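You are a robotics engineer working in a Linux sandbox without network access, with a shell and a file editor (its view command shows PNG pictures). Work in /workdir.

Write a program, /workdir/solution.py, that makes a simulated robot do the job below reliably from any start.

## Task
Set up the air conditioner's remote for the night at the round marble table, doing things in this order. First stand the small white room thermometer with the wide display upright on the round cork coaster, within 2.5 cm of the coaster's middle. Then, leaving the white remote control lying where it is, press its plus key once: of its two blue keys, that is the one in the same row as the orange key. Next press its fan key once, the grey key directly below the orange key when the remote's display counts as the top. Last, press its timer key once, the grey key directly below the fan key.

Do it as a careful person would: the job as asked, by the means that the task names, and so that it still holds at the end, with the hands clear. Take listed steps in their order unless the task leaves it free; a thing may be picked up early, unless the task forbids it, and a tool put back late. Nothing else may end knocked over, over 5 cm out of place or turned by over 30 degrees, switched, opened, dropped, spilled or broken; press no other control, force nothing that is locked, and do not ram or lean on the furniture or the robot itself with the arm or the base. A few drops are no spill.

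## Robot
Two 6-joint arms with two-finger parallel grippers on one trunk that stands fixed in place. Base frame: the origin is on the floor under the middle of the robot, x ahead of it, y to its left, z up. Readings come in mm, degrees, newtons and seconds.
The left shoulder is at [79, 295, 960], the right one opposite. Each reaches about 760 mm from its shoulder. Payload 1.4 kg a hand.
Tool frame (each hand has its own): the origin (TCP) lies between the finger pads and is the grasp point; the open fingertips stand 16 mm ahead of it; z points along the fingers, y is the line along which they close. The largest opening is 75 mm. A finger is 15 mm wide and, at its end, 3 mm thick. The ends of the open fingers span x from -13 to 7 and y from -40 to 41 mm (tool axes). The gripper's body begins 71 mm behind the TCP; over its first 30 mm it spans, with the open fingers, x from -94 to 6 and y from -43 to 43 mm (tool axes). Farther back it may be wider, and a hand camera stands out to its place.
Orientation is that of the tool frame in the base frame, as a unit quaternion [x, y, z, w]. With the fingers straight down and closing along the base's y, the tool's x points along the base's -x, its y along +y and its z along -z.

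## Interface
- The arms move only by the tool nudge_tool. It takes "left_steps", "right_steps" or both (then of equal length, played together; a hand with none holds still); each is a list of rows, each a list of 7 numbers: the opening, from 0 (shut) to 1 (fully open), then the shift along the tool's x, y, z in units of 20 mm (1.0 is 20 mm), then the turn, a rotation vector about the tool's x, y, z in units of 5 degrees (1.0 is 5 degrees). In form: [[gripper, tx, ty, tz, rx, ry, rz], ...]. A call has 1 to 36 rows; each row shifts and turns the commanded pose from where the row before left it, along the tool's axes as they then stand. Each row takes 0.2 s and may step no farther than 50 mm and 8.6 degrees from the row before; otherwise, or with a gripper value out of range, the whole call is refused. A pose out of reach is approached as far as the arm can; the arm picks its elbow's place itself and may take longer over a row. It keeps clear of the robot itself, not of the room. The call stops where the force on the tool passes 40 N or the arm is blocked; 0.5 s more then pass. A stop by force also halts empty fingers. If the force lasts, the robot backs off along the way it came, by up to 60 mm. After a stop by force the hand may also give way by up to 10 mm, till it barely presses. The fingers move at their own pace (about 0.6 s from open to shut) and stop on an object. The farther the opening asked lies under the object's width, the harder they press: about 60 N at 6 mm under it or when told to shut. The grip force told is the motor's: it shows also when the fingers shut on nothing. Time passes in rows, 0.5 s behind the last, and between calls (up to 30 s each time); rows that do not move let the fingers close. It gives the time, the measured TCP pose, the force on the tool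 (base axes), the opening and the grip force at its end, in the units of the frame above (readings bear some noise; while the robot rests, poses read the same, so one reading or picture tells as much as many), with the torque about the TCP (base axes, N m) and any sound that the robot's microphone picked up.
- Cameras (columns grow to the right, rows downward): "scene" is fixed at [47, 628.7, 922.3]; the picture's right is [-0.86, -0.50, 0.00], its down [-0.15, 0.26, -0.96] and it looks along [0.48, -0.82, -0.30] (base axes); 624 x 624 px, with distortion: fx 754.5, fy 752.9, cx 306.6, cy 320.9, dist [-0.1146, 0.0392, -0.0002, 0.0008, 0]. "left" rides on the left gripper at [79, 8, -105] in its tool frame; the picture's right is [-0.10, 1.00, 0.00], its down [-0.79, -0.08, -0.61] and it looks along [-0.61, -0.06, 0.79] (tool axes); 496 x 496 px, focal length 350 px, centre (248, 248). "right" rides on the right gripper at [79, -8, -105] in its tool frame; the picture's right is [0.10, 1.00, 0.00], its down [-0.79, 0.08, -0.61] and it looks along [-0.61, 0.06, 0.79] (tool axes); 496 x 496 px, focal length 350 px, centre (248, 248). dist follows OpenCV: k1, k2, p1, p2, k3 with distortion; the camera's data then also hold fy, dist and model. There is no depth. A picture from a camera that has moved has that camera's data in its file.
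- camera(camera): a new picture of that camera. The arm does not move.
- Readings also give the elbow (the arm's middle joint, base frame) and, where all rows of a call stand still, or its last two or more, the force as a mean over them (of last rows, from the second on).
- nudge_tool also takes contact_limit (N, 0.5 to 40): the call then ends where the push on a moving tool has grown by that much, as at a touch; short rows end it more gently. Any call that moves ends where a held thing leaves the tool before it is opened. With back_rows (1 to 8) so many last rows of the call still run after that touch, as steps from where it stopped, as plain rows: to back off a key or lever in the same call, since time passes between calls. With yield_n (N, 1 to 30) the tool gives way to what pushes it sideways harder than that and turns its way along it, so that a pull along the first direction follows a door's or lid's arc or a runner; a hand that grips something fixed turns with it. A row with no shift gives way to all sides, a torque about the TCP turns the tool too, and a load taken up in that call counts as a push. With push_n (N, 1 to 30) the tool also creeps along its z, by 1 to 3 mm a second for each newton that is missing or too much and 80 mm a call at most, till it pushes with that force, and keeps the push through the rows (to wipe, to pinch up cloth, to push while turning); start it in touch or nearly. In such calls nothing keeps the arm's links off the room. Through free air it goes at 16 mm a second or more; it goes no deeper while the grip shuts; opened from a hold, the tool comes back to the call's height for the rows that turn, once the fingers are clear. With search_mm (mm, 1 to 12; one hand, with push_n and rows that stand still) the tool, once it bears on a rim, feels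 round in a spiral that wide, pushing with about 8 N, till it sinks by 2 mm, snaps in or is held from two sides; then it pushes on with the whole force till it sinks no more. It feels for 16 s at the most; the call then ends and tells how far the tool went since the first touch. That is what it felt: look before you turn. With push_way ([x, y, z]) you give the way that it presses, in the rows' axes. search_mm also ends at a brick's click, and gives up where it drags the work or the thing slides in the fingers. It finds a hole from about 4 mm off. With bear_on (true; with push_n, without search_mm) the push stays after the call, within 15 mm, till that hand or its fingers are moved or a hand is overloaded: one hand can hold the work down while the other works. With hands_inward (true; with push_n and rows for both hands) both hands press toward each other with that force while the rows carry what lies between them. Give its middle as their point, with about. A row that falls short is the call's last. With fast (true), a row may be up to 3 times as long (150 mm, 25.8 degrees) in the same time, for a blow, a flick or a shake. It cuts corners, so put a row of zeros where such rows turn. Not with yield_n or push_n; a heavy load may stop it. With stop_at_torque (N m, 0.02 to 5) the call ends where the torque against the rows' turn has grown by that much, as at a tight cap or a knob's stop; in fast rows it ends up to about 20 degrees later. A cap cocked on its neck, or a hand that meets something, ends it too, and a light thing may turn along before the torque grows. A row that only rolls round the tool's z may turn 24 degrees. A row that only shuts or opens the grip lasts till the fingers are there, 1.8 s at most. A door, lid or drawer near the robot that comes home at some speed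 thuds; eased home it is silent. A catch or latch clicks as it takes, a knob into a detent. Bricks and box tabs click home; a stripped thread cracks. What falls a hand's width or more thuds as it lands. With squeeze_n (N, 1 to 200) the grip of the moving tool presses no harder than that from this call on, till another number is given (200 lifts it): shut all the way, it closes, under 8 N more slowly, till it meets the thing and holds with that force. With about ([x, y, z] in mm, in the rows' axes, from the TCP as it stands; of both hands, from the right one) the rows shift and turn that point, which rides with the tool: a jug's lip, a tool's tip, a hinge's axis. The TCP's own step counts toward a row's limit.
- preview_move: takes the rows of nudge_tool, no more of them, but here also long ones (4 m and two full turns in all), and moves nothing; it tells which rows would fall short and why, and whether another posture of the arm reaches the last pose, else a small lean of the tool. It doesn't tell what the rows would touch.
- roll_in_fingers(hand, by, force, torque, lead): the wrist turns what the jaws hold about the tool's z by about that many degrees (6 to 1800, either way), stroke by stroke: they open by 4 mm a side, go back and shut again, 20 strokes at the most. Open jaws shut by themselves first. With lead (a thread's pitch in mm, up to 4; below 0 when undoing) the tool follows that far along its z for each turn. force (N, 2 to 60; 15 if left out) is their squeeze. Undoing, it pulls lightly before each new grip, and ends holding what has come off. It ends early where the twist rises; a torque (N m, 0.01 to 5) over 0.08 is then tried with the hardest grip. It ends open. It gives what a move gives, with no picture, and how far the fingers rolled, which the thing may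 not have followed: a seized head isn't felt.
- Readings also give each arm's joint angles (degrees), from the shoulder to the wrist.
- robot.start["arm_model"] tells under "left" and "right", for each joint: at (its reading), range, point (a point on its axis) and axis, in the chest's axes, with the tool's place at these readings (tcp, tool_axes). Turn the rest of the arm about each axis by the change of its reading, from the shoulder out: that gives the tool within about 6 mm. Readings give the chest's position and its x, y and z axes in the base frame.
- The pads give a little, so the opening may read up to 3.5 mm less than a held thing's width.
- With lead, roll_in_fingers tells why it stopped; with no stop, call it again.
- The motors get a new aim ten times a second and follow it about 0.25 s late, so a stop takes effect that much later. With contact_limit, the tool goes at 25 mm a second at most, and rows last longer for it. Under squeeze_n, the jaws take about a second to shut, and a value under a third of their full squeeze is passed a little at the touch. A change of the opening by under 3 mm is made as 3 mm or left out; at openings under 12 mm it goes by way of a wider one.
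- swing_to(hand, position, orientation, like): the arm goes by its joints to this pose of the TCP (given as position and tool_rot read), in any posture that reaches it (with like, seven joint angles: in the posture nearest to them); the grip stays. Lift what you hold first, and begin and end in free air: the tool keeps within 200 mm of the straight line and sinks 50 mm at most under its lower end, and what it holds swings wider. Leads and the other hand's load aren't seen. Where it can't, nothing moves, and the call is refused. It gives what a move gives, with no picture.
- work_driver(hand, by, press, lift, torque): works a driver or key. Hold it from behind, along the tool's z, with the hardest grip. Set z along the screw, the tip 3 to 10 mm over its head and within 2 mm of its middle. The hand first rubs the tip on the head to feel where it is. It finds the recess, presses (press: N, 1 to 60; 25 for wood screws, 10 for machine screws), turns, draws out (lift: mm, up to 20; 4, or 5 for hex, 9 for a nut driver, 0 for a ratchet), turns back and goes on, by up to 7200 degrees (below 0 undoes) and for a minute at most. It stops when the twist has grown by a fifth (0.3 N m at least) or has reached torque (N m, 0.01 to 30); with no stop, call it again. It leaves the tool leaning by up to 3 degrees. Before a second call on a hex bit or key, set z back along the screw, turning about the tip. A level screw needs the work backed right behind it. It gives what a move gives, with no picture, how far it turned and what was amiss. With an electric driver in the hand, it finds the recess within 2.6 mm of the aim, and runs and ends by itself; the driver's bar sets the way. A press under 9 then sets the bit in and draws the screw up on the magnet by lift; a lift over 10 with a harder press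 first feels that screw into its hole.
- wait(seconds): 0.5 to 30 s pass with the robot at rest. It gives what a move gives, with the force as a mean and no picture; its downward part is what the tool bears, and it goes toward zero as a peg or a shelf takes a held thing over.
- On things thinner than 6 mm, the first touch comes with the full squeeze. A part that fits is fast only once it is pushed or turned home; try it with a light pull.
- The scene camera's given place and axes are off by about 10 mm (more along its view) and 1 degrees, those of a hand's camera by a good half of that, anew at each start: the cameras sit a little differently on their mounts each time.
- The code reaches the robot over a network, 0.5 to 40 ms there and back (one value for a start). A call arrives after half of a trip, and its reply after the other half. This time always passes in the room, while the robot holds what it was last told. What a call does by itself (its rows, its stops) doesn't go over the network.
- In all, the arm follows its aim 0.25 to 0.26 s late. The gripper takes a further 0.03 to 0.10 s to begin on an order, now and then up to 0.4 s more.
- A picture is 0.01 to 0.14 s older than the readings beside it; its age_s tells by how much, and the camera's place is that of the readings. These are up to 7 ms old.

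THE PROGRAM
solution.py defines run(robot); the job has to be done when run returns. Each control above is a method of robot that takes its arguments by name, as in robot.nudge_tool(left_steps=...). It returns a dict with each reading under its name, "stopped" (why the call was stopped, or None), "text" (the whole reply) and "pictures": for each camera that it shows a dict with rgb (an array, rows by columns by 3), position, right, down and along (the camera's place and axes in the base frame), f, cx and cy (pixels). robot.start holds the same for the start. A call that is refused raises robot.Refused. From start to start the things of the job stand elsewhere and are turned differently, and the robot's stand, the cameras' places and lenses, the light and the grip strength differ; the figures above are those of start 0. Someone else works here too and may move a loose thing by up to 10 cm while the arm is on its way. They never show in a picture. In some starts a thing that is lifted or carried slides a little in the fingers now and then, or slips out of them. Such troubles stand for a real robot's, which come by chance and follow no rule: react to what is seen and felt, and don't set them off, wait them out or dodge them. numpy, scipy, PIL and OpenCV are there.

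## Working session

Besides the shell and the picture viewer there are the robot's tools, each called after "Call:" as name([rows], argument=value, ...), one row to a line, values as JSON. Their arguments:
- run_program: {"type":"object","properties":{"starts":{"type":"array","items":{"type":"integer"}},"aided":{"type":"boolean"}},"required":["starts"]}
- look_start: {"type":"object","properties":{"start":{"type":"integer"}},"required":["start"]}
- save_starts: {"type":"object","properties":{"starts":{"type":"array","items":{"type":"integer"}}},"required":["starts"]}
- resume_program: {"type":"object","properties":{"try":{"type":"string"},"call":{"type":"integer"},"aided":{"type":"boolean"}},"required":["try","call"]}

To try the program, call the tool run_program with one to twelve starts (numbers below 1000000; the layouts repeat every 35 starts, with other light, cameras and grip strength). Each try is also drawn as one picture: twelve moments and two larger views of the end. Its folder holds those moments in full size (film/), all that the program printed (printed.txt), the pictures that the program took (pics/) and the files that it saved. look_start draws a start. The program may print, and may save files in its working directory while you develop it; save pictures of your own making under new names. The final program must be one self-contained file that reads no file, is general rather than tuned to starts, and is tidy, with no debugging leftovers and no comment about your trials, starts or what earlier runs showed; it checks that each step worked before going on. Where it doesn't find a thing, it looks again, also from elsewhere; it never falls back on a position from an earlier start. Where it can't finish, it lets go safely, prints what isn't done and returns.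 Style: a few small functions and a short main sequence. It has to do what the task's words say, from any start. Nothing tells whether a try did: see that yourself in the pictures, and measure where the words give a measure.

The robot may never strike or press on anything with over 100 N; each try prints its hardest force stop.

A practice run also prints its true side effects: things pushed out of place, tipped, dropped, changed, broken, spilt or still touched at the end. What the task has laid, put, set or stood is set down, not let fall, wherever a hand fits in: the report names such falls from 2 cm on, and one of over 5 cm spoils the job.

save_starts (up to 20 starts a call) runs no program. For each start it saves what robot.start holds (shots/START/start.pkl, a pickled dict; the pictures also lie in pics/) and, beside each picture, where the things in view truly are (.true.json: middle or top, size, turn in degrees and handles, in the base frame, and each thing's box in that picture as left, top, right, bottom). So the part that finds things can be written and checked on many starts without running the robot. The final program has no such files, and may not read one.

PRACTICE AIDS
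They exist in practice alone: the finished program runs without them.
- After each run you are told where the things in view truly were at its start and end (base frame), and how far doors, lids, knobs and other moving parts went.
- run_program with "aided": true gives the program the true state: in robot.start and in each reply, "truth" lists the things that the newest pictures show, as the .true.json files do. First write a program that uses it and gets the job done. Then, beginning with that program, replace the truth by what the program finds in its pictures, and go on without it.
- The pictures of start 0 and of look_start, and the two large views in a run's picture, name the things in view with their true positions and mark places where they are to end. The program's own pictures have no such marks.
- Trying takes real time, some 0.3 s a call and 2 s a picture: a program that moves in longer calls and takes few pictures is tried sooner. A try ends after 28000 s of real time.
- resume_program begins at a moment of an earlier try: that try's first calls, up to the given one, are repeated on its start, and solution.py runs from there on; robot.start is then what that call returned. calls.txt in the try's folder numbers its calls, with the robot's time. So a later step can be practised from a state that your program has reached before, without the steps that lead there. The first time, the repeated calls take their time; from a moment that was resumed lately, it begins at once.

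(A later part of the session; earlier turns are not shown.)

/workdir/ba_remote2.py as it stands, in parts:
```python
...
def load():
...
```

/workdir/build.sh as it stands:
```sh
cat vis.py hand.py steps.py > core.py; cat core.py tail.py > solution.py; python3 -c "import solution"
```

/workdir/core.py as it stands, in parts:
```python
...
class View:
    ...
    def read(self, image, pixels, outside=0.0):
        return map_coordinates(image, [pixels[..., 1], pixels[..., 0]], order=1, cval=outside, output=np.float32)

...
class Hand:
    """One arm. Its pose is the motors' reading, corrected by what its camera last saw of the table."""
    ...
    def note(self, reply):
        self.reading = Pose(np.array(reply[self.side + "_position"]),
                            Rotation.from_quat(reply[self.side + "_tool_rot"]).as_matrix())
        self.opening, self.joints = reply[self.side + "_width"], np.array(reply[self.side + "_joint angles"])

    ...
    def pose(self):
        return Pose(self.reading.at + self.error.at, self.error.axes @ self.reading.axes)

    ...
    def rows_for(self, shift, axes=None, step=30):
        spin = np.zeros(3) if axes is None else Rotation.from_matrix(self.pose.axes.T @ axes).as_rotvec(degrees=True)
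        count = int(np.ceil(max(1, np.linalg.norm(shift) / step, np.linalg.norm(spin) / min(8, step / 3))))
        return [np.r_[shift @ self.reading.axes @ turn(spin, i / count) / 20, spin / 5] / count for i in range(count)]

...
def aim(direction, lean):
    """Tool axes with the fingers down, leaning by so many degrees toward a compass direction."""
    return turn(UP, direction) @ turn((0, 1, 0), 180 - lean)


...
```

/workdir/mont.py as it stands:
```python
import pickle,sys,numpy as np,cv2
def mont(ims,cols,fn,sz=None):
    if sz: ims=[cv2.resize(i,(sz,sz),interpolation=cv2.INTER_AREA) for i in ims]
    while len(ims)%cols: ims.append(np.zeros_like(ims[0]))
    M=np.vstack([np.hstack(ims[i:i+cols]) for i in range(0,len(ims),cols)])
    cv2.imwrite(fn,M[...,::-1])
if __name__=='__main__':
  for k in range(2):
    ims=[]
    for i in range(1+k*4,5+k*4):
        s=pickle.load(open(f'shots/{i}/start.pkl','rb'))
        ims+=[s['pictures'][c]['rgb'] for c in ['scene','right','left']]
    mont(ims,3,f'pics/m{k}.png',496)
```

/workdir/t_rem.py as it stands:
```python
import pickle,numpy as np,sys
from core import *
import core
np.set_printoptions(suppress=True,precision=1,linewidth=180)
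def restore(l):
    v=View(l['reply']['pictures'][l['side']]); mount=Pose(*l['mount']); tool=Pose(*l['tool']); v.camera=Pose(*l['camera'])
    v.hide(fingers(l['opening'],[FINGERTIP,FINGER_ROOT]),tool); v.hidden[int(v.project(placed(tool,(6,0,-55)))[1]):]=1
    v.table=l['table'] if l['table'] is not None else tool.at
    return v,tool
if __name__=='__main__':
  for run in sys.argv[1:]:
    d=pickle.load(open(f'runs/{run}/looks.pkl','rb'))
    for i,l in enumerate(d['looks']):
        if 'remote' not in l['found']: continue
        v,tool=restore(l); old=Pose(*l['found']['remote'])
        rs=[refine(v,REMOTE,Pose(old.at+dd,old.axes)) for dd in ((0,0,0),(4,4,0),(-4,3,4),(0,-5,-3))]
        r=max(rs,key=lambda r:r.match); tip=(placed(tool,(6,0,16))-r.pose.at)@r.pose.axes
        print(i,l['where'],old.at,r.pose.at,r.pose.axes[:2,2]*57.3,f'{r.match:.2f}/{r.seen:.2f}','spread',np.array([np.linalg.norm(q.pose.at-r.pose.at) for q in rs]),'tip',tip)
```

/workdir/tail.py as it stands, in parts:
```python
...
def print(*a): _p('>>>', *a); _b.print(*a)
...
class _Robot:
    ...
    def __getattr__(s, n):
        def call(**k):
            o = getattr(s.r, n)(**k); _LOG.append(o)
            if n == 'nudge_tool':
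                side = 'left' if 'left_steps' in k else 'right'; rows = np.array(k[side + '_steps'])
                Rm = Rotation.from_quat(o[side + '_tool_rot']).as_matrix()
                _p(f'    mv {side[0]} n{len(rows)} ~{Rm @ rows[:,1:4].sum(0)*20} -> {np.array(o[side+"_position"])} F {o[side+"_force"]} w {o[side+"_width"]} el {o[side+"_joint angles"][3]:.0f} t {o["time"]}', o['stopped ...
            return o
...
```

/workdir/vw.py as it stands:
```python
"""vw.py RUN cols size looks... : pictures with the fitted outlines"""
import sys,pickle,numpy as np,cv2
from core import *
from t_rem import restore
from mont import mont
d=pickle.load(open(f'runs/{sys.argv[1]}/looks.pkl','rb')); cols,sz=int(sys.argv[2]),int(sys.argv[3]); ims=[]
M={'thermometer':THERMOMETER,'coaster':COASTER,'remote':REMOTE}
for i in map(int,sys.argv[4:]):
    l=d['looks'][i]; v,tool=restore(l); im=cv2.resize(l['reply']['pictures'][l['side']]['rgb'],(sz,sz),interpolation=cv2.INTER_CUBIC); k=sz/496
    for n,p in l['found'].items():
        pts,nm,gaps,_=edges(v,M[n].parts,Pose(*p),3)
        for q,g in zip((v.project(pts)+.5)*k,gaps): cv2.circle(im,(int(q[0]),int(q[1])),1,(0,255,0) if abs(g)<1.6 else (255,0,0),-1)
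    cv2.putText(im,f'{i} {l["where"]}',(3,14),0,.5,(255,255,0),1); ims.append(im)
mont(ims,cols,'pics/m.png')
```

Call:
run_program(starts=[1,0,9,17,23], aided=true)

```text
start 1: the program ran to its end; ended at 107 s after 84 calls; force stops 0; side effects: none; picture: runs/012_start1/film.png
truly, at the start (base frame, mm): room thermometer middle [406.0, -2.0, 592.0], turned -90.0 degrees; coaster top [601.0, 38.0, 556.0], turned -131.0 degrees; white remote plus key middle [418.0, -129.0, 573.0], slid to -0.0 (shut 0.0, open 1.0); white remote fan key middle [396.0, -95.0, 573.0], slid to -0.0 (shut 0.0, open 1.0); white remote timer key middle [377.0, -96.0, 573.0], slid to -0.0 (shut 0.0, open 1.0); white remote light key middle [379.0, -131.0, 573.0], slid to -0.0 (shut 0.0, open 1.0); white remote minus key middle [398.0, -130.0, 573.0], slid to -0.0 (shut 0.0, open 1.0); white remote turbo key middle [378.0, -114.0, 573.0], slid to -0.0 (shut 0.0, open 1.0); white remote swing key middle [397.0, -113.0, 573.0], slid to -0.0 (shut 0.0, open 1.0); white remote mode key middle [417.0, -111.0, 573.0], slid to -0.0 (shut 0.0, open 1.0); white remote control middle [397.0, -113.0, 561.0], turned -86.0 degrees; white remote power key middle [416.0, -94.0, 573.0], slid to -0.0 (shut 0.0, open 1.0); coaster middle [601.0, 38.0, 553.0], turned -131.0 degrees; remote stand middle [624.0, -162.0, 600.0], turned -90.0 degrees; round marble table middle [444.0, -82.0, 275.0], turned -90.0 degrees
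truly, at the end (base frame, mm): room thermometer middle [604.0, 39.0, 598.0], turned -24.0 degrees; coaster top [601.0, 38.0, 556.0], turned -131.0 degrees; white remote plus key middle [418.0, -129.0, 573.0], slid to -0.0 (shut 0.0, open 1.0); white remote fan key middle [396.0, -95.0, 573.0], slid to -0.0 (shut 0.0, open 1.0); white remote timer key middle [377.0, -96.0, 573.0], slid to -0.0 (shut 0.0, open 1.0); white remote light key middle [379.0, -131.0, 573.0], slid to -0.0 (shut 0.0, open 1.0); white remote minus key middle [398.0, -130.0, 573.0], slid to -0.0 (shut 0.0, open 1.0); white remote turbo key middle [378.0, -114.0, 573.0], slid to -0.0 (shut 0.0, open 1.0); white remote swing key middle [397.0, -113.0, 573.0], slid to -0.0 (shut 0.0, open 1.0); white remote mode key middle [417.0, -111.0, 573.0], slid to -0.0 (shut 0.0, open 1.0); white remote control middle [398.0, -113.0, 561.0], turned -86.0 degrees; white remote power key middle [416.0, -94.0, 573.0], slid to -0.0 (shut 0.0, open 1.0); remote stand middle [624.0, -162.0, 600.0], turned -90.0 degrees; round marble table middle [444.0, -82.0, 275.0], turned -90.0 degrees; coaster middle [601.0, 38.0, 553.0], turned -131.0 degrees
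truly, parts that move: white remote plus key slides from 0 (shut) to 1 (open) mm: -0 at the start, -0 to -0 on the way, -0 at the end; white remote fan key slides from 0 (shut) to 1 (open) mm: -0 at the start, -0 to -0 on the way, -0 at the end; white remote timer key slides from 0 (shut) to 1 (open) mm: -0 at the start, -0 to -0 on the way, -0 at the end; white remote light key slides from 0 (shut) to 1 (open) mm: -0 at the start, -0 to -0 on the way, -0 at the end; white remote minus key slides from 0 (shut) to 1 (open) mm: -0 at the start, -0 to -0 on the way, -0 at the end; white remote turbo key slides from 0 (shut) to 1 (open) mm: -0 at the start, -0 to -0 on the way, -0 at the end; white remote swing key slides from 0 (shut) to 1 (open) mm: -0 at the start, -0 to -0 on the way, -0 at the end; white remote mode key slides from 0 (shut) to 1 (open) mm: -0 at the start, -0 to -0 on the way, -0 at the end
heard ['click', 'click', 'click'] looks 32

start 0: the program ran to its end; ended at 147 s after 113 calls; force stops 0; side effects: none; picture: runs/012_start0/film.png
truly, at the start (base frame, mm): room thermometer middle [434.0, 161.0, 592.0], turned -90.0 degrees; coaster top [630.0, 81.0, 556.0], turned -135.0 degrees; white remote plus key middle [518.0, -79.0, 573.0], slid to -0.0 (shut 0.0, open 1.0); white remote fan key middle [496.0, -45.0, 573.0], slid to -0.0 (shut 0.0, open 1.0); white remote timer key middle [477.0, -46.0, 573.0], slid to -0.0 (shut 0.0, open 1.0); white remote light key middle [479.0, -82.0, 573.0], slid to -0.0 (shut 0.0, open 1.0); white remote turbo key middle [478.0, -64.0, 573.0], slid to -0.0 (shut 0.0, open 1.0); white remote minus key middle [498.0, -80.0, 573.0], slid to -0.0 (shut 0.0, open 1.0); white remote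 swing key middle [497.0, -63.0, 573.0], slid to -0.0 (shut 0.0, open 1.0); white remote mode key middle [517.0, -61.0, 573.0], slid to -0.0 (shut 0.0, open 1.0); white remote control middle [497.0, -63.0, 561.0], turned -86.0 degrees; white remote power key middle [516.0, -44.0, 573.0], slid to -0.0 (shut 0.0, open 1.0); coaster middle [630.0, 81.0, 553.0], turned -135.0 degrees; round marble table middle [544.0, -32.0, 275.0], turned -90.0 degrees; remote stand middle [724.0, -112.0, 600.0], turned -90.0 degrees
truly, at the end (base frame, mm): room thermometer middle [632.0, 80.0, 598.0], turned -19.0 degrees; coaster top [630.0, 81.0, 556.0], turned -135.0 degrees; white remote plus key middle [518.0, -79.0, 573.0], slid to -0.0 (shut 0.0, open 1.0); white remote fan key middle [496.0, -45.0, 573.0], slid to -0.0 (shut 0.0, open 1.0); white remote timer key middle [477.0, -46.0, 573.0], slid to -0.0 (shut 0.0, open 1.0); white remote light key middle [479.0, -82.0, 573.0], slid to -0.0 (shut 0.0, open 1.0); white remote minus key middle [498.0, -80.0, 573.0], slid to -0.0 (shut 0.0, open 1.0); white remote turbo key middle [478.0, -64.0, 573.0], slid to -0.0 (shut 0.0, open 1.0); white remote swing key middle [497.0, -63.0, 573.0], slid to -0.0 (shut 0.0, open 1.0); white remote mode key middle [517.0, -61.0, 573.0], slid to -0.0 (shut 0.0, open 1.0); white remote control middle [498.0, -63.0, 561.0], turned -86.0 degrees; white remote power key middle [516.0, -44.0, 573.0], slid to -0.0 (shut 0.0, open 1.0); coaster middle [630.0, 81.0, 553.0], turned -135.0 degrees
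truly, parts that move: white remote plus key slides from 0 (shut) to 1 (open) mm: -0 at the start, -0 to -0 on the way, -0 at the end; white remote fan key slides from 0 (shut) to 1 (open) mm: -0 at the start, -0 to -0 on the way, -0 at the end; white remote timer key slides from 0 (shut) to 1 (open) mm: -0 at the start, -0 to -0 on the way, -0 at the end; white remote light key slides from 0 (shut) to 1 (open) mm: -0 at the start, -0 to -0 on the way, -0 at the end; white remote turbo key slides from 0 (shut) to 1 (open) mm: -0 at the start, -0 to -0 on the way, -0 at the end; white remote minus key slides from 0 (shut) to 1 (open) mm: -0 at the start, -0 to -0 on the way, -0 at the end; white remote swing key slides from 0 (shut) to 1 (open) mm: -0 at the start, -0 to -0 on the way, -0 at the end; white remote mode key slides from 0 (shut) to 1 (open) mm: -0 at the start, -0 to -0 on the way, -0 at the end
Starting over: the thermometer is no longer where it was.
Starting over: the fingertip did not settle over the plus key.
heard ['click', 'click, click', 'click'] looks 40

start 9: the program ran to its end; ended at 49 s after 41 calls; force stops 0; side effects: none; picture: runs/012_start9/film.png
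truly, at the start (base frame, mm): room thermometer middle [309.0, 111.0, 592.0], turned -90.0 degrees; coaster top [480.0, 139.0, 556.0], turned 42.0 degrees; white remote plus key middle [418.0, -29.0, 573.0], slid to -0.0 (shut 0.0, open 1.0); white remote fan key middle [396.0, 5.0, 573.0], slid to -0.0 (shut 0.0, open 1.0); white remote timer key middle [377.0, 4.0, 573.0], slid to -0.0 (shut 0.0, open 1.0); white remote light key middle [379.0, -31.0, 573.0], slid to -0.0 (shut 0.0, open 1.0); white remote minus key middle [398.0, -30.0, 573.0], slid to -0.0 (shut 0.0, open 1.0); white remote turbo key middle [378.0, -14.0, 573.0], slid to -0.0 (shut 0.0, open 1.0); white remote swing key middle [397.0, -13.0, 573.0], slid to -0.0 (shut 0.0, open 1.0); white remote mode key middle [417.0, -11.0, 573.0], slid to -0.0 (shut 0.0, open 1.0); white remote control middle [397.0, -13.0, 561.0], turned -86.0 degrees; white remote power key middle [416.0, 6.0, 573.0], slid to -0.0 (shut 0.0, open 1.0); round marble table middle [445.0, 18.0, 275.0], turned -90.0 degrees; remote stand middle [624.0, -62.0, 600.0], turned -90.0 degrees; coaster middle [480.0, 139.0, 553.0], turned 42.0 degrees
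truly, at the end (base frame, mm): room thermometer middle [309.0, 111.0, 592.0], turned -90.0 degrees; coaster top [480.0, 139.0, 556.0], turned 42.0 degrees; white remote plus key middle [418.0, -29.0, 573.0], slid to -0.0 (shut 0.0, open 1.0); white remote fan key middle [396.0, 5.0, 573.0], slid to -0.0 (shut 0.0, open 1.0); white remote timer key middle [377.0, 4.0, 573.0], slid to -0.0 (shut 0.0, open 1.0); white remote battery lid middle [348.0, -16.0, 552.0], slid to 0.0 (shut 0.0, open 54.0); white remote turbo key middle [378.0, -14.0, 573.0], slid to -0.0 (shut 0.0, open 1.0); white remote light key middle [379.0, -31.0, 573.0], slid to -0.0 (shut 0.0, open 1.0); white remote swing key middle [397.0, -13.0, 573.0], slid to -0.0 (shut 0.0, open 1.0); white remote minus key middle [398.0, -30.0, 573.0], slid to -0.0 (shut 0.0, open 1.0); white remote control middle [397.0, -13.0, 561.0], turned -86.0 degrees; white remote power key middle [416.0, 6.0, 573.0], slid to -0.0 (shut 0.0, open 1.0); white remote mode key middle [417.0, -11.0, 573.0], slid to -0.0 (shut 0.0, open 1.0); round marble table middle [445.0, 18.0, 275.0], turned -90.0 degrees; coaster middle [480.0, 139.0, 553.0], turned 42.0 degrees; remote stand middle [624.0, -62.0, 600.0], turned -90.0 degrees
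truly, parts that move: white remote plus key slides from 0 (shut) to 1 (open) mm: -0 at the start, -0 to -0 on the way, -0 at the end; white remote fan key slides from 0 (shut) to 1 (open) mm: -0 at the start, -0 to -0 on the way, -0 at the end; white remote timer key slides from 0 (shut) to 1 (open) mm: -0 at the start, -0 to -0 on the way, -0 at the end; white remote light key slides from 0 (shut) to 1 (open) mm: -0 at the start, -0 to -0 on the way, -0 at the end; white remote minus key slides from 0 (shut) to 1 (open) mm: -0 at the start, -0 to -0 on the way, -0 at the end; white remote turbo key slides from 0 (shut) to 1 (open) mm: -0 at the start, -0 to -0 on the way, -0 at the end; white remote swing key slides from 0 (shut) to 1 (open) mm: -0 at the start, -0 to -0 on the way, -0 at the end; white remote mode key slides from 0 (shut) to 1 (open) mm: -0 at the start, -0 to -0 on the way, -0 at the end
Starting over: the thermometer is no longer where it was.
Starting over: the thermometer is no longer where it was.
Traceback (most recent call last):
  File "solution.py", line 657, in run
    try: _run(_Robot(robot))
         ~~~~^^^^^^^^^^^^^^^
  File "solution.py", line 602, in run
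    stand_thermometer(left)
    ~~~~~~~~~~~~~~~~~^^^^^^
  File "solution.py", line 534, in stand_thermometer
    remote, thermometer, coaster = survey(hand, [REMOTE, THERMOMETER, COASTER])
                                   ~~~~~~^^^^^^^^^^^^^^^^^^^^^^^^^^^^^^^^^^^^^^
  File "solution.py", line 426, in survey
    raise Trouble("can't find the " + " or the ".join(name for name in found if not found[name]))
<run_path>.Trouble: can't find the thermometer

heard [] looks 16

start 17: the program ran to its end; ended at 116 s after 89 calls; force stops 0; side effects: none; picture: runs/012_start17/film.png
truly, at the start (base frame, mm): room thermometer middle [303.0, 60.0, 592.0], turned -90.0 degrees; coaster top [437.0, 84.0, 556.0], turned -85.0 degrees; white remote plus key middle [468.0, -79.0, 573.0], slid to -0.0 (shut 0.0, open 1.0); white remote fan key middle [446.0, -45.0, 573.0], slid to -0.0 (shut 0.0, open 1.0); white remote timer key middle [427.0, -46.0, 573.0], slid to -0.0 (shut 0.0, open 1.0); coaster middle [437.0, 84.0, 553.0], turned -85.0 degrees; white remote light key middle [429.0, -82.0, 573.0], slid to -0.0 (shut 0.0, open 1.0); white remote turbo key middle [428.0, -64.0, 573.0], slid to -0.0 (shut 0.0, open 1.0); white remote minus key middle [448.0, -80.0, 573.0], slid to -0.0 (shut 0.0, open 1.0); white remote swing key middle [447.0, -63.0, 573.0], slid to -0.0 (shut 0.0, open 1.0); white remote mode key middle [467.0, -61.0, 573.0], slid to -0.0 (shut 0.0, open 1.0); white remote control middle [447.0, -63.0, 561.0], turned -86.0 degrees; white remote power key middle [466.0, -44.0, 573.0], slid to -0.0 (shut 0.0, open 1.0); round marble table middle [494.0, -32.0, 275.0], turned -90.0 degrees; remote stand middle [674.0, -112.0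, 600.0], turned -90.0 degrees
truly, at the end (base frame, mm): room thermometer middle [439.0, 82.0, 598.0], turned -32.0 degrees; coaster top [437.0, 84.0, 556.0], turned -85.0 degrees; white remote plus key middle [468.0, -79.0, 573.0], slid to -0.0 (shut 0.0, open 1.0); white remote fan key middle [446.0, -45.0, 573.0], slid to -0.0 (shut 0.0, open 1.0); white remote timer key middle [427.0, -46.0, 573.0], slid to -0.0 (shut 0.0, open 1.0); white remote light key middle [429.0, -82.0, 573.0], slid to -0.0 (shut 0.0, open 1.0); white remote minus key middle [448.0, -80.0, 573.0], slid to -0.0 (shut 0.0, open 1.0); white remote turbo key middle [428.0, -64.0, 573.0], slid to -0.0 (shut 0.0, open 1.0); white remote swing key middle [447.0, -63.0, 573.0], slid to -0.0 (shut 0.0, open 1.0); coaster middle [437.0, 84.0, 553.0], turned -85.0 degrees; white remote mode key middle [467.0, -61.0, 573.0], slid to -0.0 (shut 0.0, open 1.0); white remote control middle [447.0, -63.0, 561.0], turned -86.0 degrees; white remote battery lid middle [398.0, -66.0, 552.0], slid to 0.0 (shut 0.0, open 54.0); white remote power key middle [466.0, -44.0, 573.0], slid to -0.0 (shut 0.0, open 1.0); remote stand middle [674.0, -112.0, 600.0], turned -90.0 degrees
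truly, parts that move: white remote plus key slides from 0 (shut) to 1 (open) mm: -0 at the start, -0 to -0 on the way, -0 at the end; white remote fan key slides from 0 (shut) to 1 (open) mm: -0 at the start, -0 to -0 on the way, -0 at the end; white remote timer key slides from 0 (shut) to 1 (open) mm: -0 at the start, -0 to -0 on the way, -0 at the end; white remote light key slides from 0 (shut) to 1 (open) mm: -0 at the start, -0 to -0 on the way, -0 at the end; white remote turbo key slides from 0 (shut) to 1 (open) mm: -0 at the start, -0 to -0 on the way, -0 at the end; white remote minus key slides from 0 (shut) to 1 (open) mm: -0 at the start, -0 to -0 on the way, -0 at the end; white remote swing key slides from 0 (shut) to 1 (open) mm: -0 at the start, -0 to -0 on the way, -0 at the end; white remote mode key slides from 0 (shut) to 1 (open) mm: -0 at the start, -0 to -0 on the way, -0 at the end
Starting over: the thermometer is no longer where it was.
heard ['click', 'click', 'click'] looks 33

start 23: the program ran to its end; ended at 125 s after 98 calls; force stops 0; side effects: none; picture: runs/012_start23/film.png
truly, at the start (base frame, mm): room thermometer middle [492.0, -13.0, 592.0], turned -90.0 degrees; coaster top [598.0, 103.0, 556.0], turned -61.0 degrees; white remote plus key middle [418.0, -129.0, 573.0], slid to -0.0 (shut 0.0, open 1.0); white remote fan key middle [396.0, -95.0, 573.0], slid to -0.0 (shut 0.0, open 1.0); white remote timer key middle [377.0, -96.0, 573.0], slid to -0.0 (shut 0.0, open 1.0); white remote light key middle [379.0, -131.0, 573.0], slid to -0.0 (shut 0.0, open 1.0); white remote minus key middle [398.0, -130.0, 573.0], slid to -0.0 (shut 0.0, open 1.0); white remote turbo key middle [378.0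, -114.0, 573.0], slid to -0.0 (shut 0.0, open 1.0); white remote swing key middle [397.0, -113.0, 573.0], slid to -0.0 (shut 0.0, open 1.0); white remote mode key middle [417.0, -111.0, 573.0], slid to -0.0 (shut 0.0, open 1.0); white remote control middle [397.0, -113.0, 561.0], turned -86.0 degrees; white remote power key middle [416.0, -94.0, 573.0], slid to -0.0 (shut 0.0, open 1.0); remote stand middle [624.0, -162.0, 600.0], turned -90.0 degrees; coaster middle [598.0, 103.0, 553.0], turned -61.0 degrees; round marble table middle [444.0, -82.0, 275.0], turned -90.0 degrees
truly, at the end (base frame, mm): room thermometer middle [601.0, 102.0, 598.0], turned -21.0 degrees; coaster top [598.0, 103.0, 556.0], turned -61.0 degrees; white remote plus key middle [418.0, -129.0, 573.0], slid to -0.0 (shut 0.0, open 1.0); white remote fan key middle [396.0, -95.0, 573.0], slid to -0.0 (shut 0.0, open 1.0); white remote timer key middle [377.0, -96.0, 573.0], slid to -0.0 (shut 0.0, open 1.0); white remote light key middle [379.0, -132.0, 573.0], slid to -0.0 (shut 0.0, open 1.0); white remote minus key middle [398.0, -130.0, 573.0], slid to -0.0 (shut 0.0, open 1.0); white remote turbo key middle [378.0, -114.0, 573.0], slid to -0.0 (shut 0.0, open 1.0); white remote swing key middle [397.0, -113.0, 573.0], slid to -0.0 (shut 0.0, open 1.0); white remote mode key middle [417.0, -111.0, 573.0], slid to -0.0 (shut 0.0, open 1.0); white remote control middle [397.0, -113.0, 561.0], turned -86.0 degrees; white remote power key middle [416.0, -94.0, 573.0], slid to -0.0 (shut 0.0, open 1.0); remote stand middle [624.0, -162.0, 600.0], turned -90.0 degrees; coaster middle [598.0, 103.0, 553.0], turned -61.0 degrees; round marble table middle [444.0, -82.0, 275.0], turned -90.0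 degrees
truly, parts that move: white remote plus key slides from 0 (shut) to 1 (open) mm: -0 at the start, -0 to -0 on the way, -0 at the end; white remote fan key slides from 0 (shut) to 1 (open) mm: -0 at the start, -0 to -0 on the way, -0 at the end; white remote timer key slides from 0 (shut) to 1 (open) mm: -0 at the start, -0 to -0 on the way, -0 at the end; white remote light key slides from 0 (shut) to 1 (open) mm: -0 at the start, -0 to -0 on the way, -0 at the end; white remote minus key slides from 0 (shut) to 1 (open) mm: -0 at the start, -0 to -0 on the way, -0 at the end; white remote turbo key slides from 0 (shut) to 1 (open) mm: -0 at the start, -0 to -0 on the way, -0 at the end; white remote swing key slides from 0 (shut) to 1 (open) mm: -0 at the start, -0 to -0 on the way, -0 at the end; white remote mode key slides from 0 (shut) to 1 (open) mm: -0 at the start, -0 to -0 on the way, -0 at the end
Starting over: the fingertip did not settle over the plus key.
heard ['click', 'click', 'click'] looks 36
```

```bash
cd /workdir && awk '/right survey/{f=1} f' runs/012_start0/log.txt | cut -c1-135 | sed 's/tab .*//' ; echo; grep -v "mv " runs/012_start9/log.txt | cut -c1-120 | head -42; python3 vw.py 012_start9 4 380 2 3 4 5 6 7 8 9 10 11 12 13
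```

```text
  look21 right survey tcp [ 401.9 -148.8  847.7] err [-0.5  0.5] dz -1.7 
     remote 1.00/0.76 at [497.4 -63.2 548.5] yaw 2.4 up [0.2 0.2]
    mv r n3 ~[0. 0. 0.] -> [ 400.4 -149.9  848.8] F [-3.2, -0.9, -0.4] w 0.0 el 88 t 79.0  
    mv r n9 ~[ 141.5   83.2 -171.3] -> [521.7 -81.8 655.1] F [-3.8, -2.1, 2.5] w 0.0 el 61 t 81.3  
    mv r n5 ~[-15.9  -7.6  -9.7] -> [506.1 -88.1 644.3] F [-3.2, -2.3, 2.0] w 0.0 el 63 t 82.9  
  look22 right hover tcp [506.9 -88.  642.4] err [-0.5  0.5] dz -1.7 
     remote 1.00/0.87 at [496.2 -57.  549.5] yaw 2.4 up [-0.  -0.3]
    mv r n6 ~[ 11.   15.1 -18.9] -> [517.3 -73.7 629.8] F [-2.1, -0.4, 2.1] w 0.0 el 63 t 85.5  
  look23 right hover tcp [518.1 -73.4 628.1] err [-0.5  0.5] dz -1.7 
     remote 1.00/0.90 at [495.5 -55.8 549.9] yaw 2.4 up [ 0.  -0.3]
    mv r n4 ~[ -1.1   1.1 -18.8] -> [517.6 -71.1 610.8] F [0.6, 0.0, 2.2] w 0.0 el 63 t 87.8  
  look24 right hover tcp [518.5 -70.9 608.9] err [-0.5  0.5] dz -1.7 
     remote 1.00/0.85 at [495.4 -55.7 549.5] yaw 2.5 up [ 0.2 -0.4]
    mv r n2 ~[-1.8 -1.4 -9.1] -> [512.2 -73.8 598.2] F [-3.9, -2.2, 2.5] w 0.0 el 63 t 89.6  
  look25 right hover tcp [513.  -73.7 596.7] err [-0.5  0.5] dz -1.7 
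     remote 1.00/0.61 at [495.3 -56.1 549.4] yaw 2.4 up [ 0.2 -0.5]
STROKE plus 7 [-4.1  0.8  7.1]
>>> Starting over: the fingertip did not settle over the plus key.
    mv r n7 ~[  0.8   0.4 103.3] -> [510.4 -74.1 692.7] F [5.4, 2.6, -3.1] w 0.0 el 71 t 92.4  
    mv r n8 ~[-89.6 -62.5 168.5] -> [ 397.3 -152.7  843.9] F [-1.4, 0.6, 0.1] w 0.0 el 89 t 94.6  
  look26 right survey tcp [ 397.9 -152.8  842. ] err [-0.5  0.5] dz -2.1 
     remote 0.98/0.42 at [497.8 -65.7 549.6] yaw 1.9 up [-0.1  0.2]
    mv r n9 ~[ 144.3   82.  -164.5] -> [524.1 -82.4 665.4] F [0.3, -0.5, -0.3] w 0.0 el 60 t 98.0  
    mv r n5 ~[-15.8  -7.4  -9.8] -> [506.3 -89.8 649.6] F [-3.6, -2.7, 0.0] w 0.0 el 63 t 99.5  
  look27 right hover tcp [507.3 -89.3 647.6] err [-0.5  0.5] dz -2.1 
     remote 1.00/0.87 at [496.5 -56.5 549.1] yaw 2.4 up [-0.2 -0.3]
    mv r n7 ~[ 11.   17.2 -24. ] -> [520.  -70.5 631.6] F [4.3, 2.0, -0.9] w 0.0 el 63 t 102.5  
  look28 right hover tcp [520.9 -70.3 629.5] err [-0.5  0.5] dz -2.1 
     remote 1.00/0.92 at [495.8 -55.4 549.7] yaw 2.4 up [-0.  -0.3]
    mv r n5 ~[ -4.   -1.8 -20.3] -> [514.7 -73.4 609.8] F [-4.4, -2.2, 2.8] w 0.0 el 63 t 105.0  
  look29 right hover tcp [515.3 -73.3 607.8] err [-0.5  0.5] dz -2.1 
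     remote 1.00/0.80 at [495.7 -56.7 549. ] yaw 2.4 up [ 0.1 -0.4]
    mv r n2 ~[ 1.8  0.1 -8.4] -> [515.  -72.5 601.6] F [-5.4, -2.9, 4.1] w 0.0 el 63 t 107.0  
  look30 right hover tcp [515.8 -72.5 599.3] err [-0.5  0.5] dz -2.1 
     remote 1.00/0.73 at [495.2 -56.4 548.5] yaw 2.4 up [ 0.3 -0.5]
STROKE plus 7 [-0.7  0.8 10.5]
    mv r n12 ~[ 0.4 -0.7 19.9] -> [508.4 -77.7 604.4] F [0.2, -0.3, -1.5] w 0.0 el 63 t 110.9  HEARD click
    mv r n4 ~[-13.1  39.5  51.6] -> [496.6 -39.9 654.4] F [-0.1, -0.3, -1.8] w 0.0 el 61 t 112.2  
    mv r n5 ~[-15.1  -9.1  -9.6] -> [483.4 -47.5 648.9] F [-0.2, 0.8, -2.5] w 0.0 el 63 t 113.8  
  look31 right hover tcp [484.  -47.3 646.5] err [-0.5  0.5] dz -2.1 
     remote 1.00/1.00 at [494.7 -56.1 549.7] yaw 2.3 up [-0.2 -0.3]
    mv r n6 ~[ 12.1  10.1 -22.4] -> [500.9 -33.6 640.8] F [0.3, 0.4, 2.0] w 0.0 el 63 t 116.4  
  look32 right hover tcp [501.6 -33.4 638.7] err [-0.5  0.5] dz -2.1 
     remote 1.00/1.00 at [494.  -54.7 549.4] yaw 2.3 up [-0.1 -0.4]
    mv r n7 ~[ -8.1  -3.9 -29.5] -> [492.2 -38.5 609.7] F [-0.6, -0.6, 2.5] w 0.0 el 64 t 119.2  
  look33 right hover tcp [493.1 -37.9 607.6] err [-0.5  0.5] dz -2.1 
     remote 1.00/0.98 at [493.9 -55.1 549. ] yaw 2.3 up [ 0.1 -0.5]
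    mv r n2 ~[ 1.1  0.7 -8. ] -> [494.7 -35.6 602.8] F [-1.2, -0.6, 2.5] w 0.0 el 63 t 121.2  
  look34 right hover tcp [495.5 -35.2 601.1] err [-0.5  0.5] dz -2.1 
     remote 1.00/0.98 at [493.6 -55.1 548.9] yaw 2.3 up [ 0.  -0.5]
STROKE fan 7 [ 2.4  0.9 11.5]
    mv r n12 ~[-1.6 -2.1 19. ] -> [483.  -43.2 603.1] F [2.3, 0.8, -2.4] w 0.0 el 63 t 125.2  HEARD click, click
    mv r n3 ~[-6.6  6.3 53.4] -> [479.1 -35.9 661.9] F [5.2, 1.6, -2.6] w 0.0 el 65 t 126.3  
    mv r n5 ~[-15.2  -9.6  -9. ] -> [462.3 -46.2 652.4] F [-2.4, -1.3, -0.6] w 0.0 el 68 t 127.9  
  look35 right hover tcp [462.9 -46.  650.3] err [-0.5  0.5] dz -2.1 
     remote 1.00/0.98 at [494.4 -56.5 549.3] yaw 2.3 up [-0.3 -0.4]
    mv r n7 ~[ 13.7   7.6 -26.7] -> [480.9 -34.6 637.3] F [-1.7, -1.4, 1.9] w 0.0 el 67 t 130.9  
  look36 right hover tcp [481.9 -34.3 635.1] err [-0.5  0.5] dz -2.1 
     remote 1.00/1.00 at [494.2 -55.9 548.9] yaw 2.2 up [-0.  -0.4]
    mv r n6 ~[ -7.2  -4.5 -26.4] -> [472.3 -39.9 609.1] F [-4.8, -3.7, 3.2] w 0.0 el 67 t 133.6  
  look37 right hover tcp [473.1 -39.6 607. ] err [-0.5  0.5] dz -2.1 
     remote 1.00/0.99 at [493.6 -56.7 548.7] yaw 2.2 up [ 0.1 -0.5]
    mv r n2 ~[ 1.9  0.4 -7.6] -> [475.8 -36.7 604.4] F [3.8, 1.9, -0.5] w 0.0 el 67 t 135.5  
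  look38 right hover tcp [476.5 -36.6 602.1] err [-0.5  0.5] dz -2.1 
     remote 1.00/0.99 at [493.4 -55.9 548.8] yaw 2.3 up [ 0.  -0.5]
STROKE timer 7 [ 2.7  0.5 12.7]
    mv r n13 ~[-2.1 -1.9 17.9] -> [462.6 -46.5 605.8] F [-1.7, -1.4, -0.4] w 0.0 el 68 t 139.7  HEARD click
    mv r n6 ~[-1.3 -1.  96.3] -> [467.  -44.2 705.1] F [4.8, 2.3, -1.7] w 0.0 el 74 t 141.4  
    mv r n8 ~[-59.3 -94.  150.4] -> [ 401.4 -149.9  844.1] F [5.7, 2.5, -0.9] w 0.0 el 87 t 143.5  
  look39 right survey tcp [ 401.9 -149.7  841.9] err [-0.5  0.6] dz -2.2 
     remote 1.00/0.50 at [497.6 -65.  549.3] yaw 2.1 up [0.  0.2]
    mv r n7 ~[ -47.1 -142.1   -1.6] -> [ 387.1 -304.8  842.1] F [-0.9, 0.7, 0.6] w 0.0 el 102 t 146.7  
>>> heard ['click', 'click, click', 'click'] looks 40

  look0 left run tcp [389.8 265.9 845.6] err [0.7 4.3] dz 4.1 tab 0.96/0.22 fing [  5.   -7.6 -12.8] 0.53
  look1 right run tcp [ 371.5 -132.7  758.7] err [-0.8 -1.7] dz -0.5 tab 0.78/0.22 fing [-4.  -1.4 -0.3] 0.41
  look2 left survey tcp [368.5  98.7 831.6] err [2.6 2.8] dz -4.3 tab 0.91/0.33 fing [  5.   -7.6 -12.8] 0.53
     remote 1.00/0.93 at [387.  -23.3 550.1] yaw 1.4 up [-0.1 -0.2]
     thermometer 0.85/0.49 at [351.6 -15.9 555.6] yaw -88.6 up [0.7 2. ]
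     coaster 1.00/1.00 at [479.1 122.  542.3] yaw 3.0 up [1.7 0.2]
  look3 left grasp tcp [309.9  42.9 756.5] err [3. 2.] dz -9.7 tab 0.89/0.17 fing [  5.   -7.6 -12.8] 0.53
     thermometer 0.46/0.50 at [343.6 -14.4 556.4] yaw -86.6 up [ 0.4 -0.6]
  look4 left grasp tcp [309.7  43.  756.2] err [3.  1.8] dz -9.8 tab 0.89/0.17 fing [  5.   -7.6 -12.8] 0.53
     thermometer NONE ['0.46/0.50', '0.46/0.51', '0.46/0.52']
>>> Starting over: the thermometer is no longer where it was.
  look5 left survey tcp [367.4  97.5 844.4] err [3.  2.5] dz -3.9 tab 0.91/0.37 fing [  5.   -7.6 -12.8] 0.53
     remote 1.00/0.87 at [388.9 -21.9 550.2] yaw 1.5 up [-0.3 -0.2]
     thermometer 0.86/0.49 at [353.3 -14.7 554.6] yaw -88.7 up [0.9 0.8]
     coaster 1.00/1.00 at [480.8 123.7 543. ] yaw -10.0 up [ 1.4 -0.3]
  look6 left grasp tcp [304.8  43.9 757.7] err [3.1 1.9] dz -10.2 tab 0.89/0.19 fing [  5.   -7.6 -12.8] 0.53
     thermometer 0.49/0.57 at [346.6 -14.9 554.1] yaw -86.9 up [ 0.7 -1.1]
  look7 left grasp tcp [304.8  43.9 757.5] err [3.1 1.9] dz -10.3 tab 0.88/0.19 fing [  5.   -7.6 -12.8] 0.53
     thermometer 0.47/0.57 at [346.5  -0.6 555. ] yaw 93.2 up [-1.2 -1.5]
  look8 left grasp tcp [317.2  -8.8 633.2] err [3.1 1.9] dz -10.3 tab 0.28/0.03 fing [  5.   -7.6 -13. ] 0.54
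     thermometer NONE ['0.30/0.51', '0.27/0.52', '0.25/0.52']
>>> Starting over: the thermometer is no longer where it was.
  look9 left survey tcp [255.6  -1.1 685.5] err [3.1 1.9] dz -10.3 tab 0.43/0.15 fing [  5.   -7.6 -13. ] 0.54
     remote 0.96/0.77 at [381.6 -37.6 548.5] yaw 1.2 up [1.  0.7]
     thermometer NONE ['0.50/0.50', '0.42/0.51', '0.40/0.52']
     coaster 1.00/1.00 at [477.5 110.4 541.9] yaw 3.6 up [1.7 0.7]
  look10 left survey tcp [255.5  -0.9 685.6] err [3.1 1.9] dz -10.3 tab 0.44/0.15 fing [  5.   -7.6 -13. ] 0.54
     remote 0.96/0.77 at [381.7 -37.5 548.4] yaw 1.2 up [1.  0.7]
     thermometer NONE ['0.51/0.50', '0.42/0.51', '0.41/0.52']
     coaster 1.00/1.00 at [477.4 110.5 542. ] yaw 8.0 up [1.8 0.7]
  look11 left survey tcp [255.5  -1.  685.6] err [3.1 1.9] dz -10.3 tab 0.44/0.15 fing [  5.   -7.6 -13. ] 0.54
     remote 0.96/0.77 at [381.8 -37.6 548.3] yaw 1.3 up [1.  0.7]
     thermometer NONE ['0.50/0.50', '0.46/0.51', '0.41/0.52']
     coaster 1.00/1.00 at [477.8 110.6 541.7] yaw 5.8 up [1.7 0.7]
  look12 left survey tcp [255.4  -0.9 685.7] err [3.1 1.9] dz -10.3 tab 0.43/0.16 fing [  5.   -7.6 -13. ] 0.54
     remote 0.97/0.77 at [381.5 -37.6 548.4] yaw 1.3 up [1.1 0.7]
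     thermometer NONE ['0.53/0.50', '0.50/0.50', '0.42/0.51']
     coaster 1.00/1.00 at [477.8 110.6 541.7] yaw 5.2 up [1.7 0.6]
  look13 left survey tcp [255.5  -0.8 685.8] err [3.1 1.9] dz -10.3 tab 0.45/0.16 fing [  5.   -7.6 -13. ] 0.54
     remote 0.96/0.76 at [381.4 -37.4 548.6] yaw 1.3 up [1.1 0.5]
     thermometer NONE ['0.53/0.50', '0.50/0.50', '0.42/0.51']
     coaster 1.00/1.00 at [477.8 110.7 541.7] yaw 5.2 up [1.7 0.7]
```

View /workdir/pics/m.png

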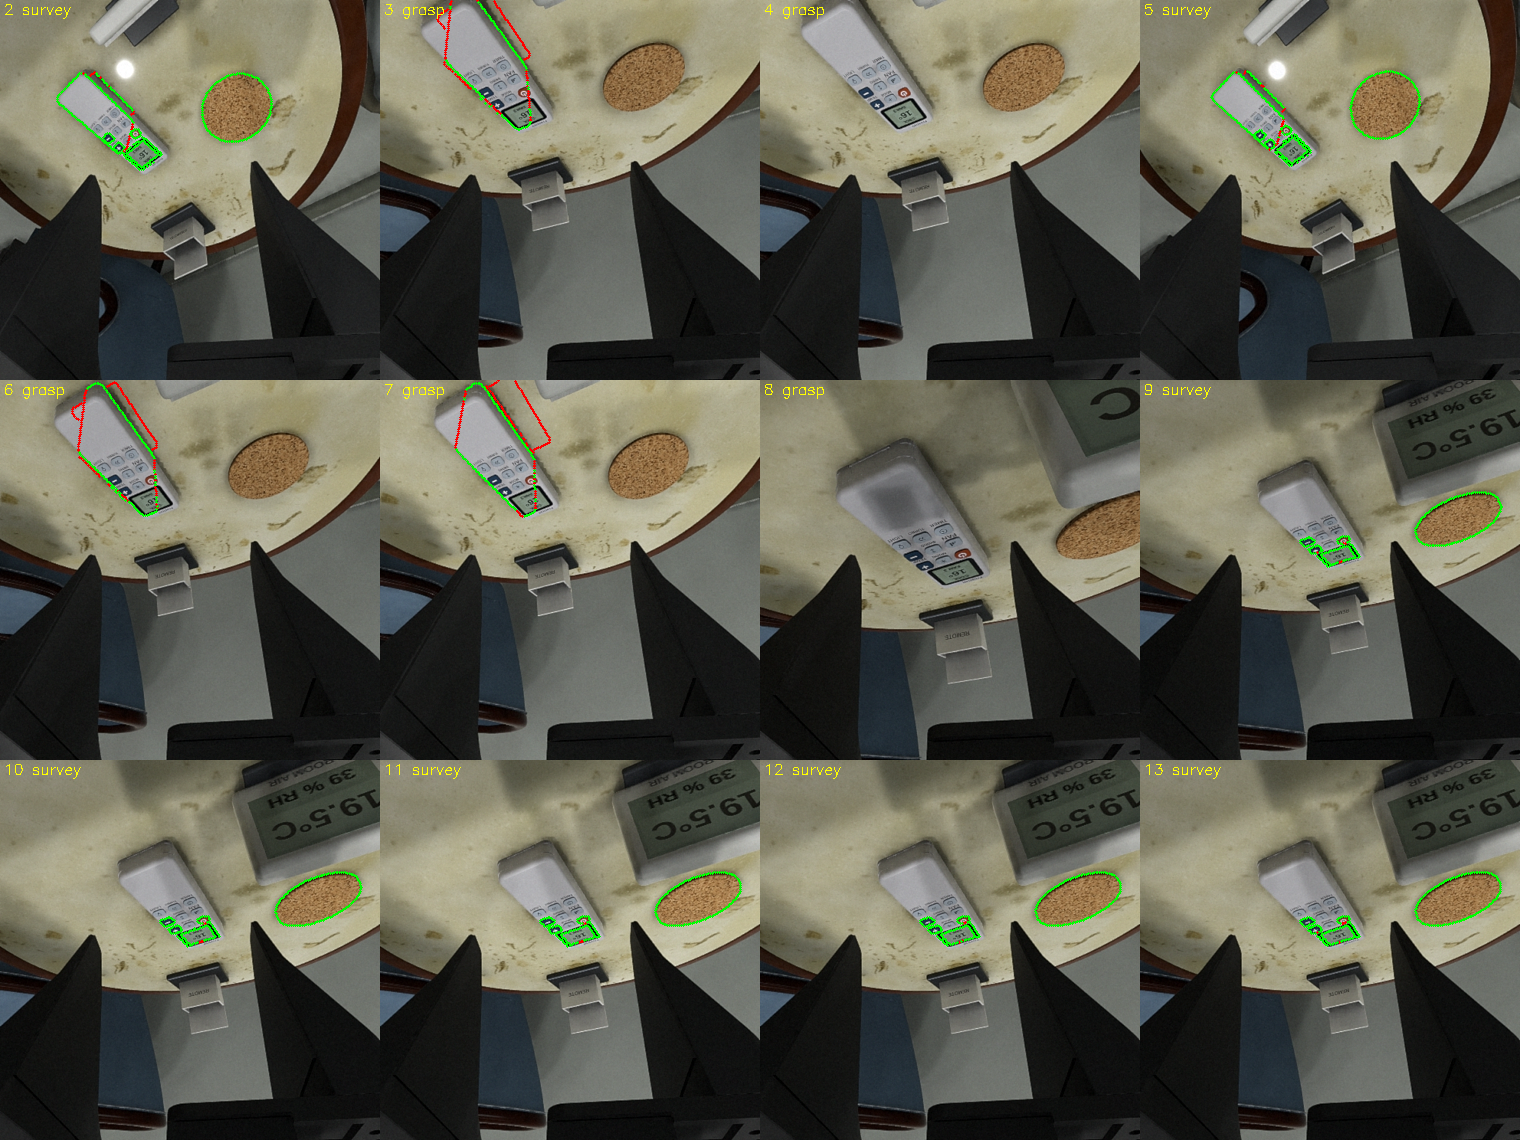

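```bash
cd /workdir && awk '/look2 /{f=1} f' runs/012_start9/log.txt | grep "mv \|>>>" | cut -c1-150 | head -22; sed -n '6,9p;20,26p' runs/012_start9/calls.txt | cut -c1-400; grep -rh -o '"text": "[^"]*' runs/012_start9 2>/dev/null | head -3; ls runs/012_start9
```

```text
    mv l n9 ~[-106.4 -111.3 -137.3] -> [310.2  42.7 766.3] F [2.2, -1.3, 1.5] w 75.2 el 127 t 7.9  
    mv l n9 ~[-53.2 -43.4 -89.1] -> [310.1  42.7 766.1] F [0.3, 0.2, 2.1] w 75.2 el 128 t 9.8  
>>> Starting over: the thermometer is no longer where it was.
    mv l n5 ~[85.  32.6 67.2] -> [367.6  97.6 848.3] F [-2.4, 0.4, -0.1] w 75.2 el 93 t 12.2  
    mv l n9 ~[-105.2 -108.5 -149.3] -> [305.2  43.7 767.8] F [2.1, -1.4, -0.9] w 75.2 el 128 t 15.6  
    mv l n9 ~[-47.1 -46.1 -93.3] -> [305.2  43.8 767.8] F [1.5, -3.0, -0.6] w 75.2 el 128 t 17.4  
    mv l n11 ~[ -17.8  -44.5 -125. ] -> [305.1  43.9 767.8] F [1.3, -2.2, -0.6] w 75.2 el 128 t 19.1  
    mv l n11 ~[  12.8  -54.2 -123.4] -> [319.4  -8.7 649.8] F [-0.2, 1.9, 1.7] w 75.2 el 113 t 21.8  
    mv l n2 ~[-1.9 -1.  -5.7] -> [317.7  -8.9 643.8] F [-1.3, 1.8, 2.5] w 75.2 el 112 t 22.7  
>>> Starting over: the thermometer is no longer where it was.
    mv l n7 ~[-64.3   8.6  60.1] -> [256.1  -1.7 695.8] F [1.8, -2.1, -3.6] w 75.2 el 125 t 25.5  
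    mv l n2 ~[ 0.   0.  14.5] -> [256.   -1.6 695.8] F [1.4, -1.9, -2.8] w 75.2 el 125 t 26.2  
    mv l n9 ~[ 69.  116.6 162.9] -> [256.   -1.1 696.2] F [1.5, -0.8, -2.0] w 75.2 el 125 t 26.9  
    mv l n2 ~[-0.   0.  14.5] -> [256.   -1.1 696.2] F [1.4, -1.5, -3.0] w 75.2 el 125 t 30.0  
    mv l n8 ~[ 19.9 138.9 150.3] -> [256.   -1.  696.2] F [1.4, -1.4, -2.6] w 75.2 el 125 t 30.7  
    mv l n2 ~[-0.   0.  14.4] -> [255.9  -1.  696.3] F [1.9, -0.9, -3.0] w 75.2 el 125 t 33.7  
    mv l n10 ~[144.8  79.4 173.8] -> [255.9  -1.  696.3] F [2.5, -2.1, -2.8] w 75.2 el 125 t 34.5  
    mv l n2 ~[-0.   0.  14.4] -> [255.9  -1.  696.4] F [1.5, -2.1, -2.3] w 75.2 el 125 t 37.4  
    mv l n12 ~[126.7 216.5 180.5] -> [255.9  -1.  696.4] F [0.9, -2.2, -2.7] w 75.2 el 125 t 38.1  
    mv l n2 ~[-0.   0.  14.3] -> [255.9  -0.9 696.5] F [0.8, -1.1, -2.8] w 75.2 el 125 t 41.1  
    mv l n8 ~[-21.5   6.6 151. ] -> [255.9  -0.9 696.5] F [0.9, -1.5, -2.6] w 75.2 el 125 t 41.8  
    mv l n2 ~[-0.   0.  14.2] -> [255.9  -0.9 696.5] F [1.8, -1.1, -2.2] w 75.2 el 125 t 44.4  
6 7.9 s nudge_tool
7 7.9 s camera
8 9.8 s nudge_tool
9 9.8 s camera
20 25.5 s nudge_tool
21 26.2 s nudge_tool
22 26.9 s nudge_tool
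23 26.9 s camera
24 30.0 s nudge_tool
25 30.7 s nudge_tool
26 30.7 s camera
calls.txt
film
film.png
log.txt
looks.pkl
pics
printed.txt
solution.py
```

```bash
cd /workdir && python3 - <<'E'
import pickle
d=pickle.load(open('runs/012_start9/looks.pkl','rb'))
print(d['looks'][9]['reply'].keys()); print(d['looks'][9]['reply']['text'][:600])
E
python3 - <<'E'
import re
s=open('/workdir/tail.py').read()
s=s.replace("""'HEARD ' + str(o['heard']) if 'heard' in o else '')""","""'HEARD ' + str(o['heard']) if 'heard' in o else '', {q: o[q] for q in o if not q.startswith(('left', 'right', 'chest')) and q not in ('time', 'text', 'stopped', 'pictures', 'truth', 'heard')} or '', ' | '.join(x for x in o['text'].split('\\n') if x and not x.startswith(('left_', 'right_', 'chest', 'time', 'heard')))[:400])""")
open('/workdir/tail.py','w').write(s)
E
cat > exp6.py <<'E'


def _run(robot):
    h = Hand(robot, "left")
    def go(tag, rows):
        r = robot.nudge_tool(left_steps=[[1, *map(float, x)] for x in rows]); h.note(r)
        print(tag, r['stopped'], h.reading.at, h.joints, [q for q in r if not q.startswith(('left', 'right', 'chest'))], [x for x in r['text'].split('\n') if not x.startswith(('left_', 'right_', 'chest', 'time'))])
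    rows = h.rows_for(np.array([370, 60, 840]) - h.pose.at, aim(-20, 0))
    print(robot.preview_move(left_steps=[[1, *map(float, x)] for x in rows]))
    go('up', rows)
E
sh build.sh; cat core.py tail.py exp6.py > solution.py
```

```text
dict_keys(['stopped', 'text', 'taken', 'truth', 'pictures'])
taken
```

Call:
resume_program(try="012_start9", call=0, aided=true)

```text
refused: call: 1 to 41 in that try
```

Call:
resume_program(try="012_start9", call=20, aided=true)

```text
start 9: the program ran to its end; ended at 25 s after 0 calls; force stops 0; side effects: none; picture: runs/013_start9/film.png
truly, at the start (base frame, mm): room thermometer middle [309.0, 111.0, 592.0], turned -90.0 degrees; coaster top [480.0, 139.0, 556.0], turned 42.0 degrees; white remote plus key middle [418.0, -29.0, 573.0], slid to -0.0 (shut 0.0, open 1.0); white remote fan key middle [396.0, 5.0, 573.0], slid to -0.0 (shut 0.0, open 1.0); white remote timer key middle [377.0, 4.0, 573.0], slid to -0.0 (shut 0.0, open 1.0); white remote light key middle [379.0, -31.0, 573.0], slid to -0.0 (shut 0.0, open 1.0); white remote minus key middle [398.0, -30.0, 573.0], slid to -0.0 (shut 0.0, open 1.0); white remote turbo key middle [378.0, -14.0, 573.0], slid to -0.0 (shut 0.0, open 1.0); white remote swing key middle [397.0, -13.0, 573.0], slid to -0.0 (shut 0.0, open 1.0); white remote mode key middle [417.0, -11.0, 573.0], slid to -0.0 (shut 0.0, open 1.0); white remote control middle [397.0, -13.0, 561.0], turned -86.0 degrees; white remote power key middle [416.0, 6.0, 573.0], slid to -0.0 (shut 0.0, open 1.0); round marble table middle [445.0, 18.0, 275.0], turned -90.0 degrees; remote stand middle [624.0, -62.0, 600.0], turned -90.0 degrees; coaster middle [480.0, 139.0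, 553.0], turned 42.0 degrees
truly, at the end (base frame, mm): room thermometer middle [309.0, 111.0, 592.0], turned -90.0 degrees; coaster top [480.0, 139.0, 556.0], turned 42.0 degrees; white remote plus key middle [418.0, -29.0, 573.0], slid to -0.0 (shut 0.0, open 1.0); white remote control middle [397.0, -13.0, 561.0], turned -86.0 degrees; round marble table middle [445.0, 18.0, 275.0], turned -90.0 degrees; coaster middle [480.0, 139.0, 553.0], turned 42.0 degrees; remote stand middle [624.0, -62.0, 600.0], turned -90.0 degrees
truly, parts that move: white remote plus key slides from 0 (shut) to 1 (open) mm: -0 at the start, -0 to -0 on the way, -0 at the end; white remote fan key slides from 0 (shut) to 1 (open) mm: -0 at the start, -0 to -0 on the way, -0 at the end; white remote timer key slides from 0 (shut) to 1 (open) mm: -0 at the start, -0 to -0 on the way, -0 at the end; white remote light key slides from 0 (shut) to 1 (open) mm: -0 at the start, -0 to -0 on the way, -0 at the end; white remote minus key slides from 0 (shut) to 1 (open) mm: -0 at the start, -0 to -0 on the way, -0 at the end; white remote turbo key slides from 0 (shut) to 1 (open) mm: -0 at the start, -0 to -0 on the way, -0 at the end; white remote swing key slides from 0 (shut) to 1 (open) mm: -0 at the start, -0 to -0 on the way, -0 at the end; white remote mode key slides from 0 (shut) to 1 (open) mm: -0 at the start, -0 to -0 on the way, -0 at the end
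Traceback (most recent call last):
  File "solution.py", line 657, in run
    try: _run(_Robot(robot))
         ~~~~^^^^^^^^^^^^^^^
  File "solution.py", line 671, in _run
    h = Hand(robot, "left")
  File "solution.py", line 298, in __init__
    self.mount = within(self.reading, camera_pose(robot.start["pictures"][side]))
                                                  ~~~~~~~~~~~~~~~~~~~~~~~^^^^^^
KeyError: 'left'

heard [] looks 0
```

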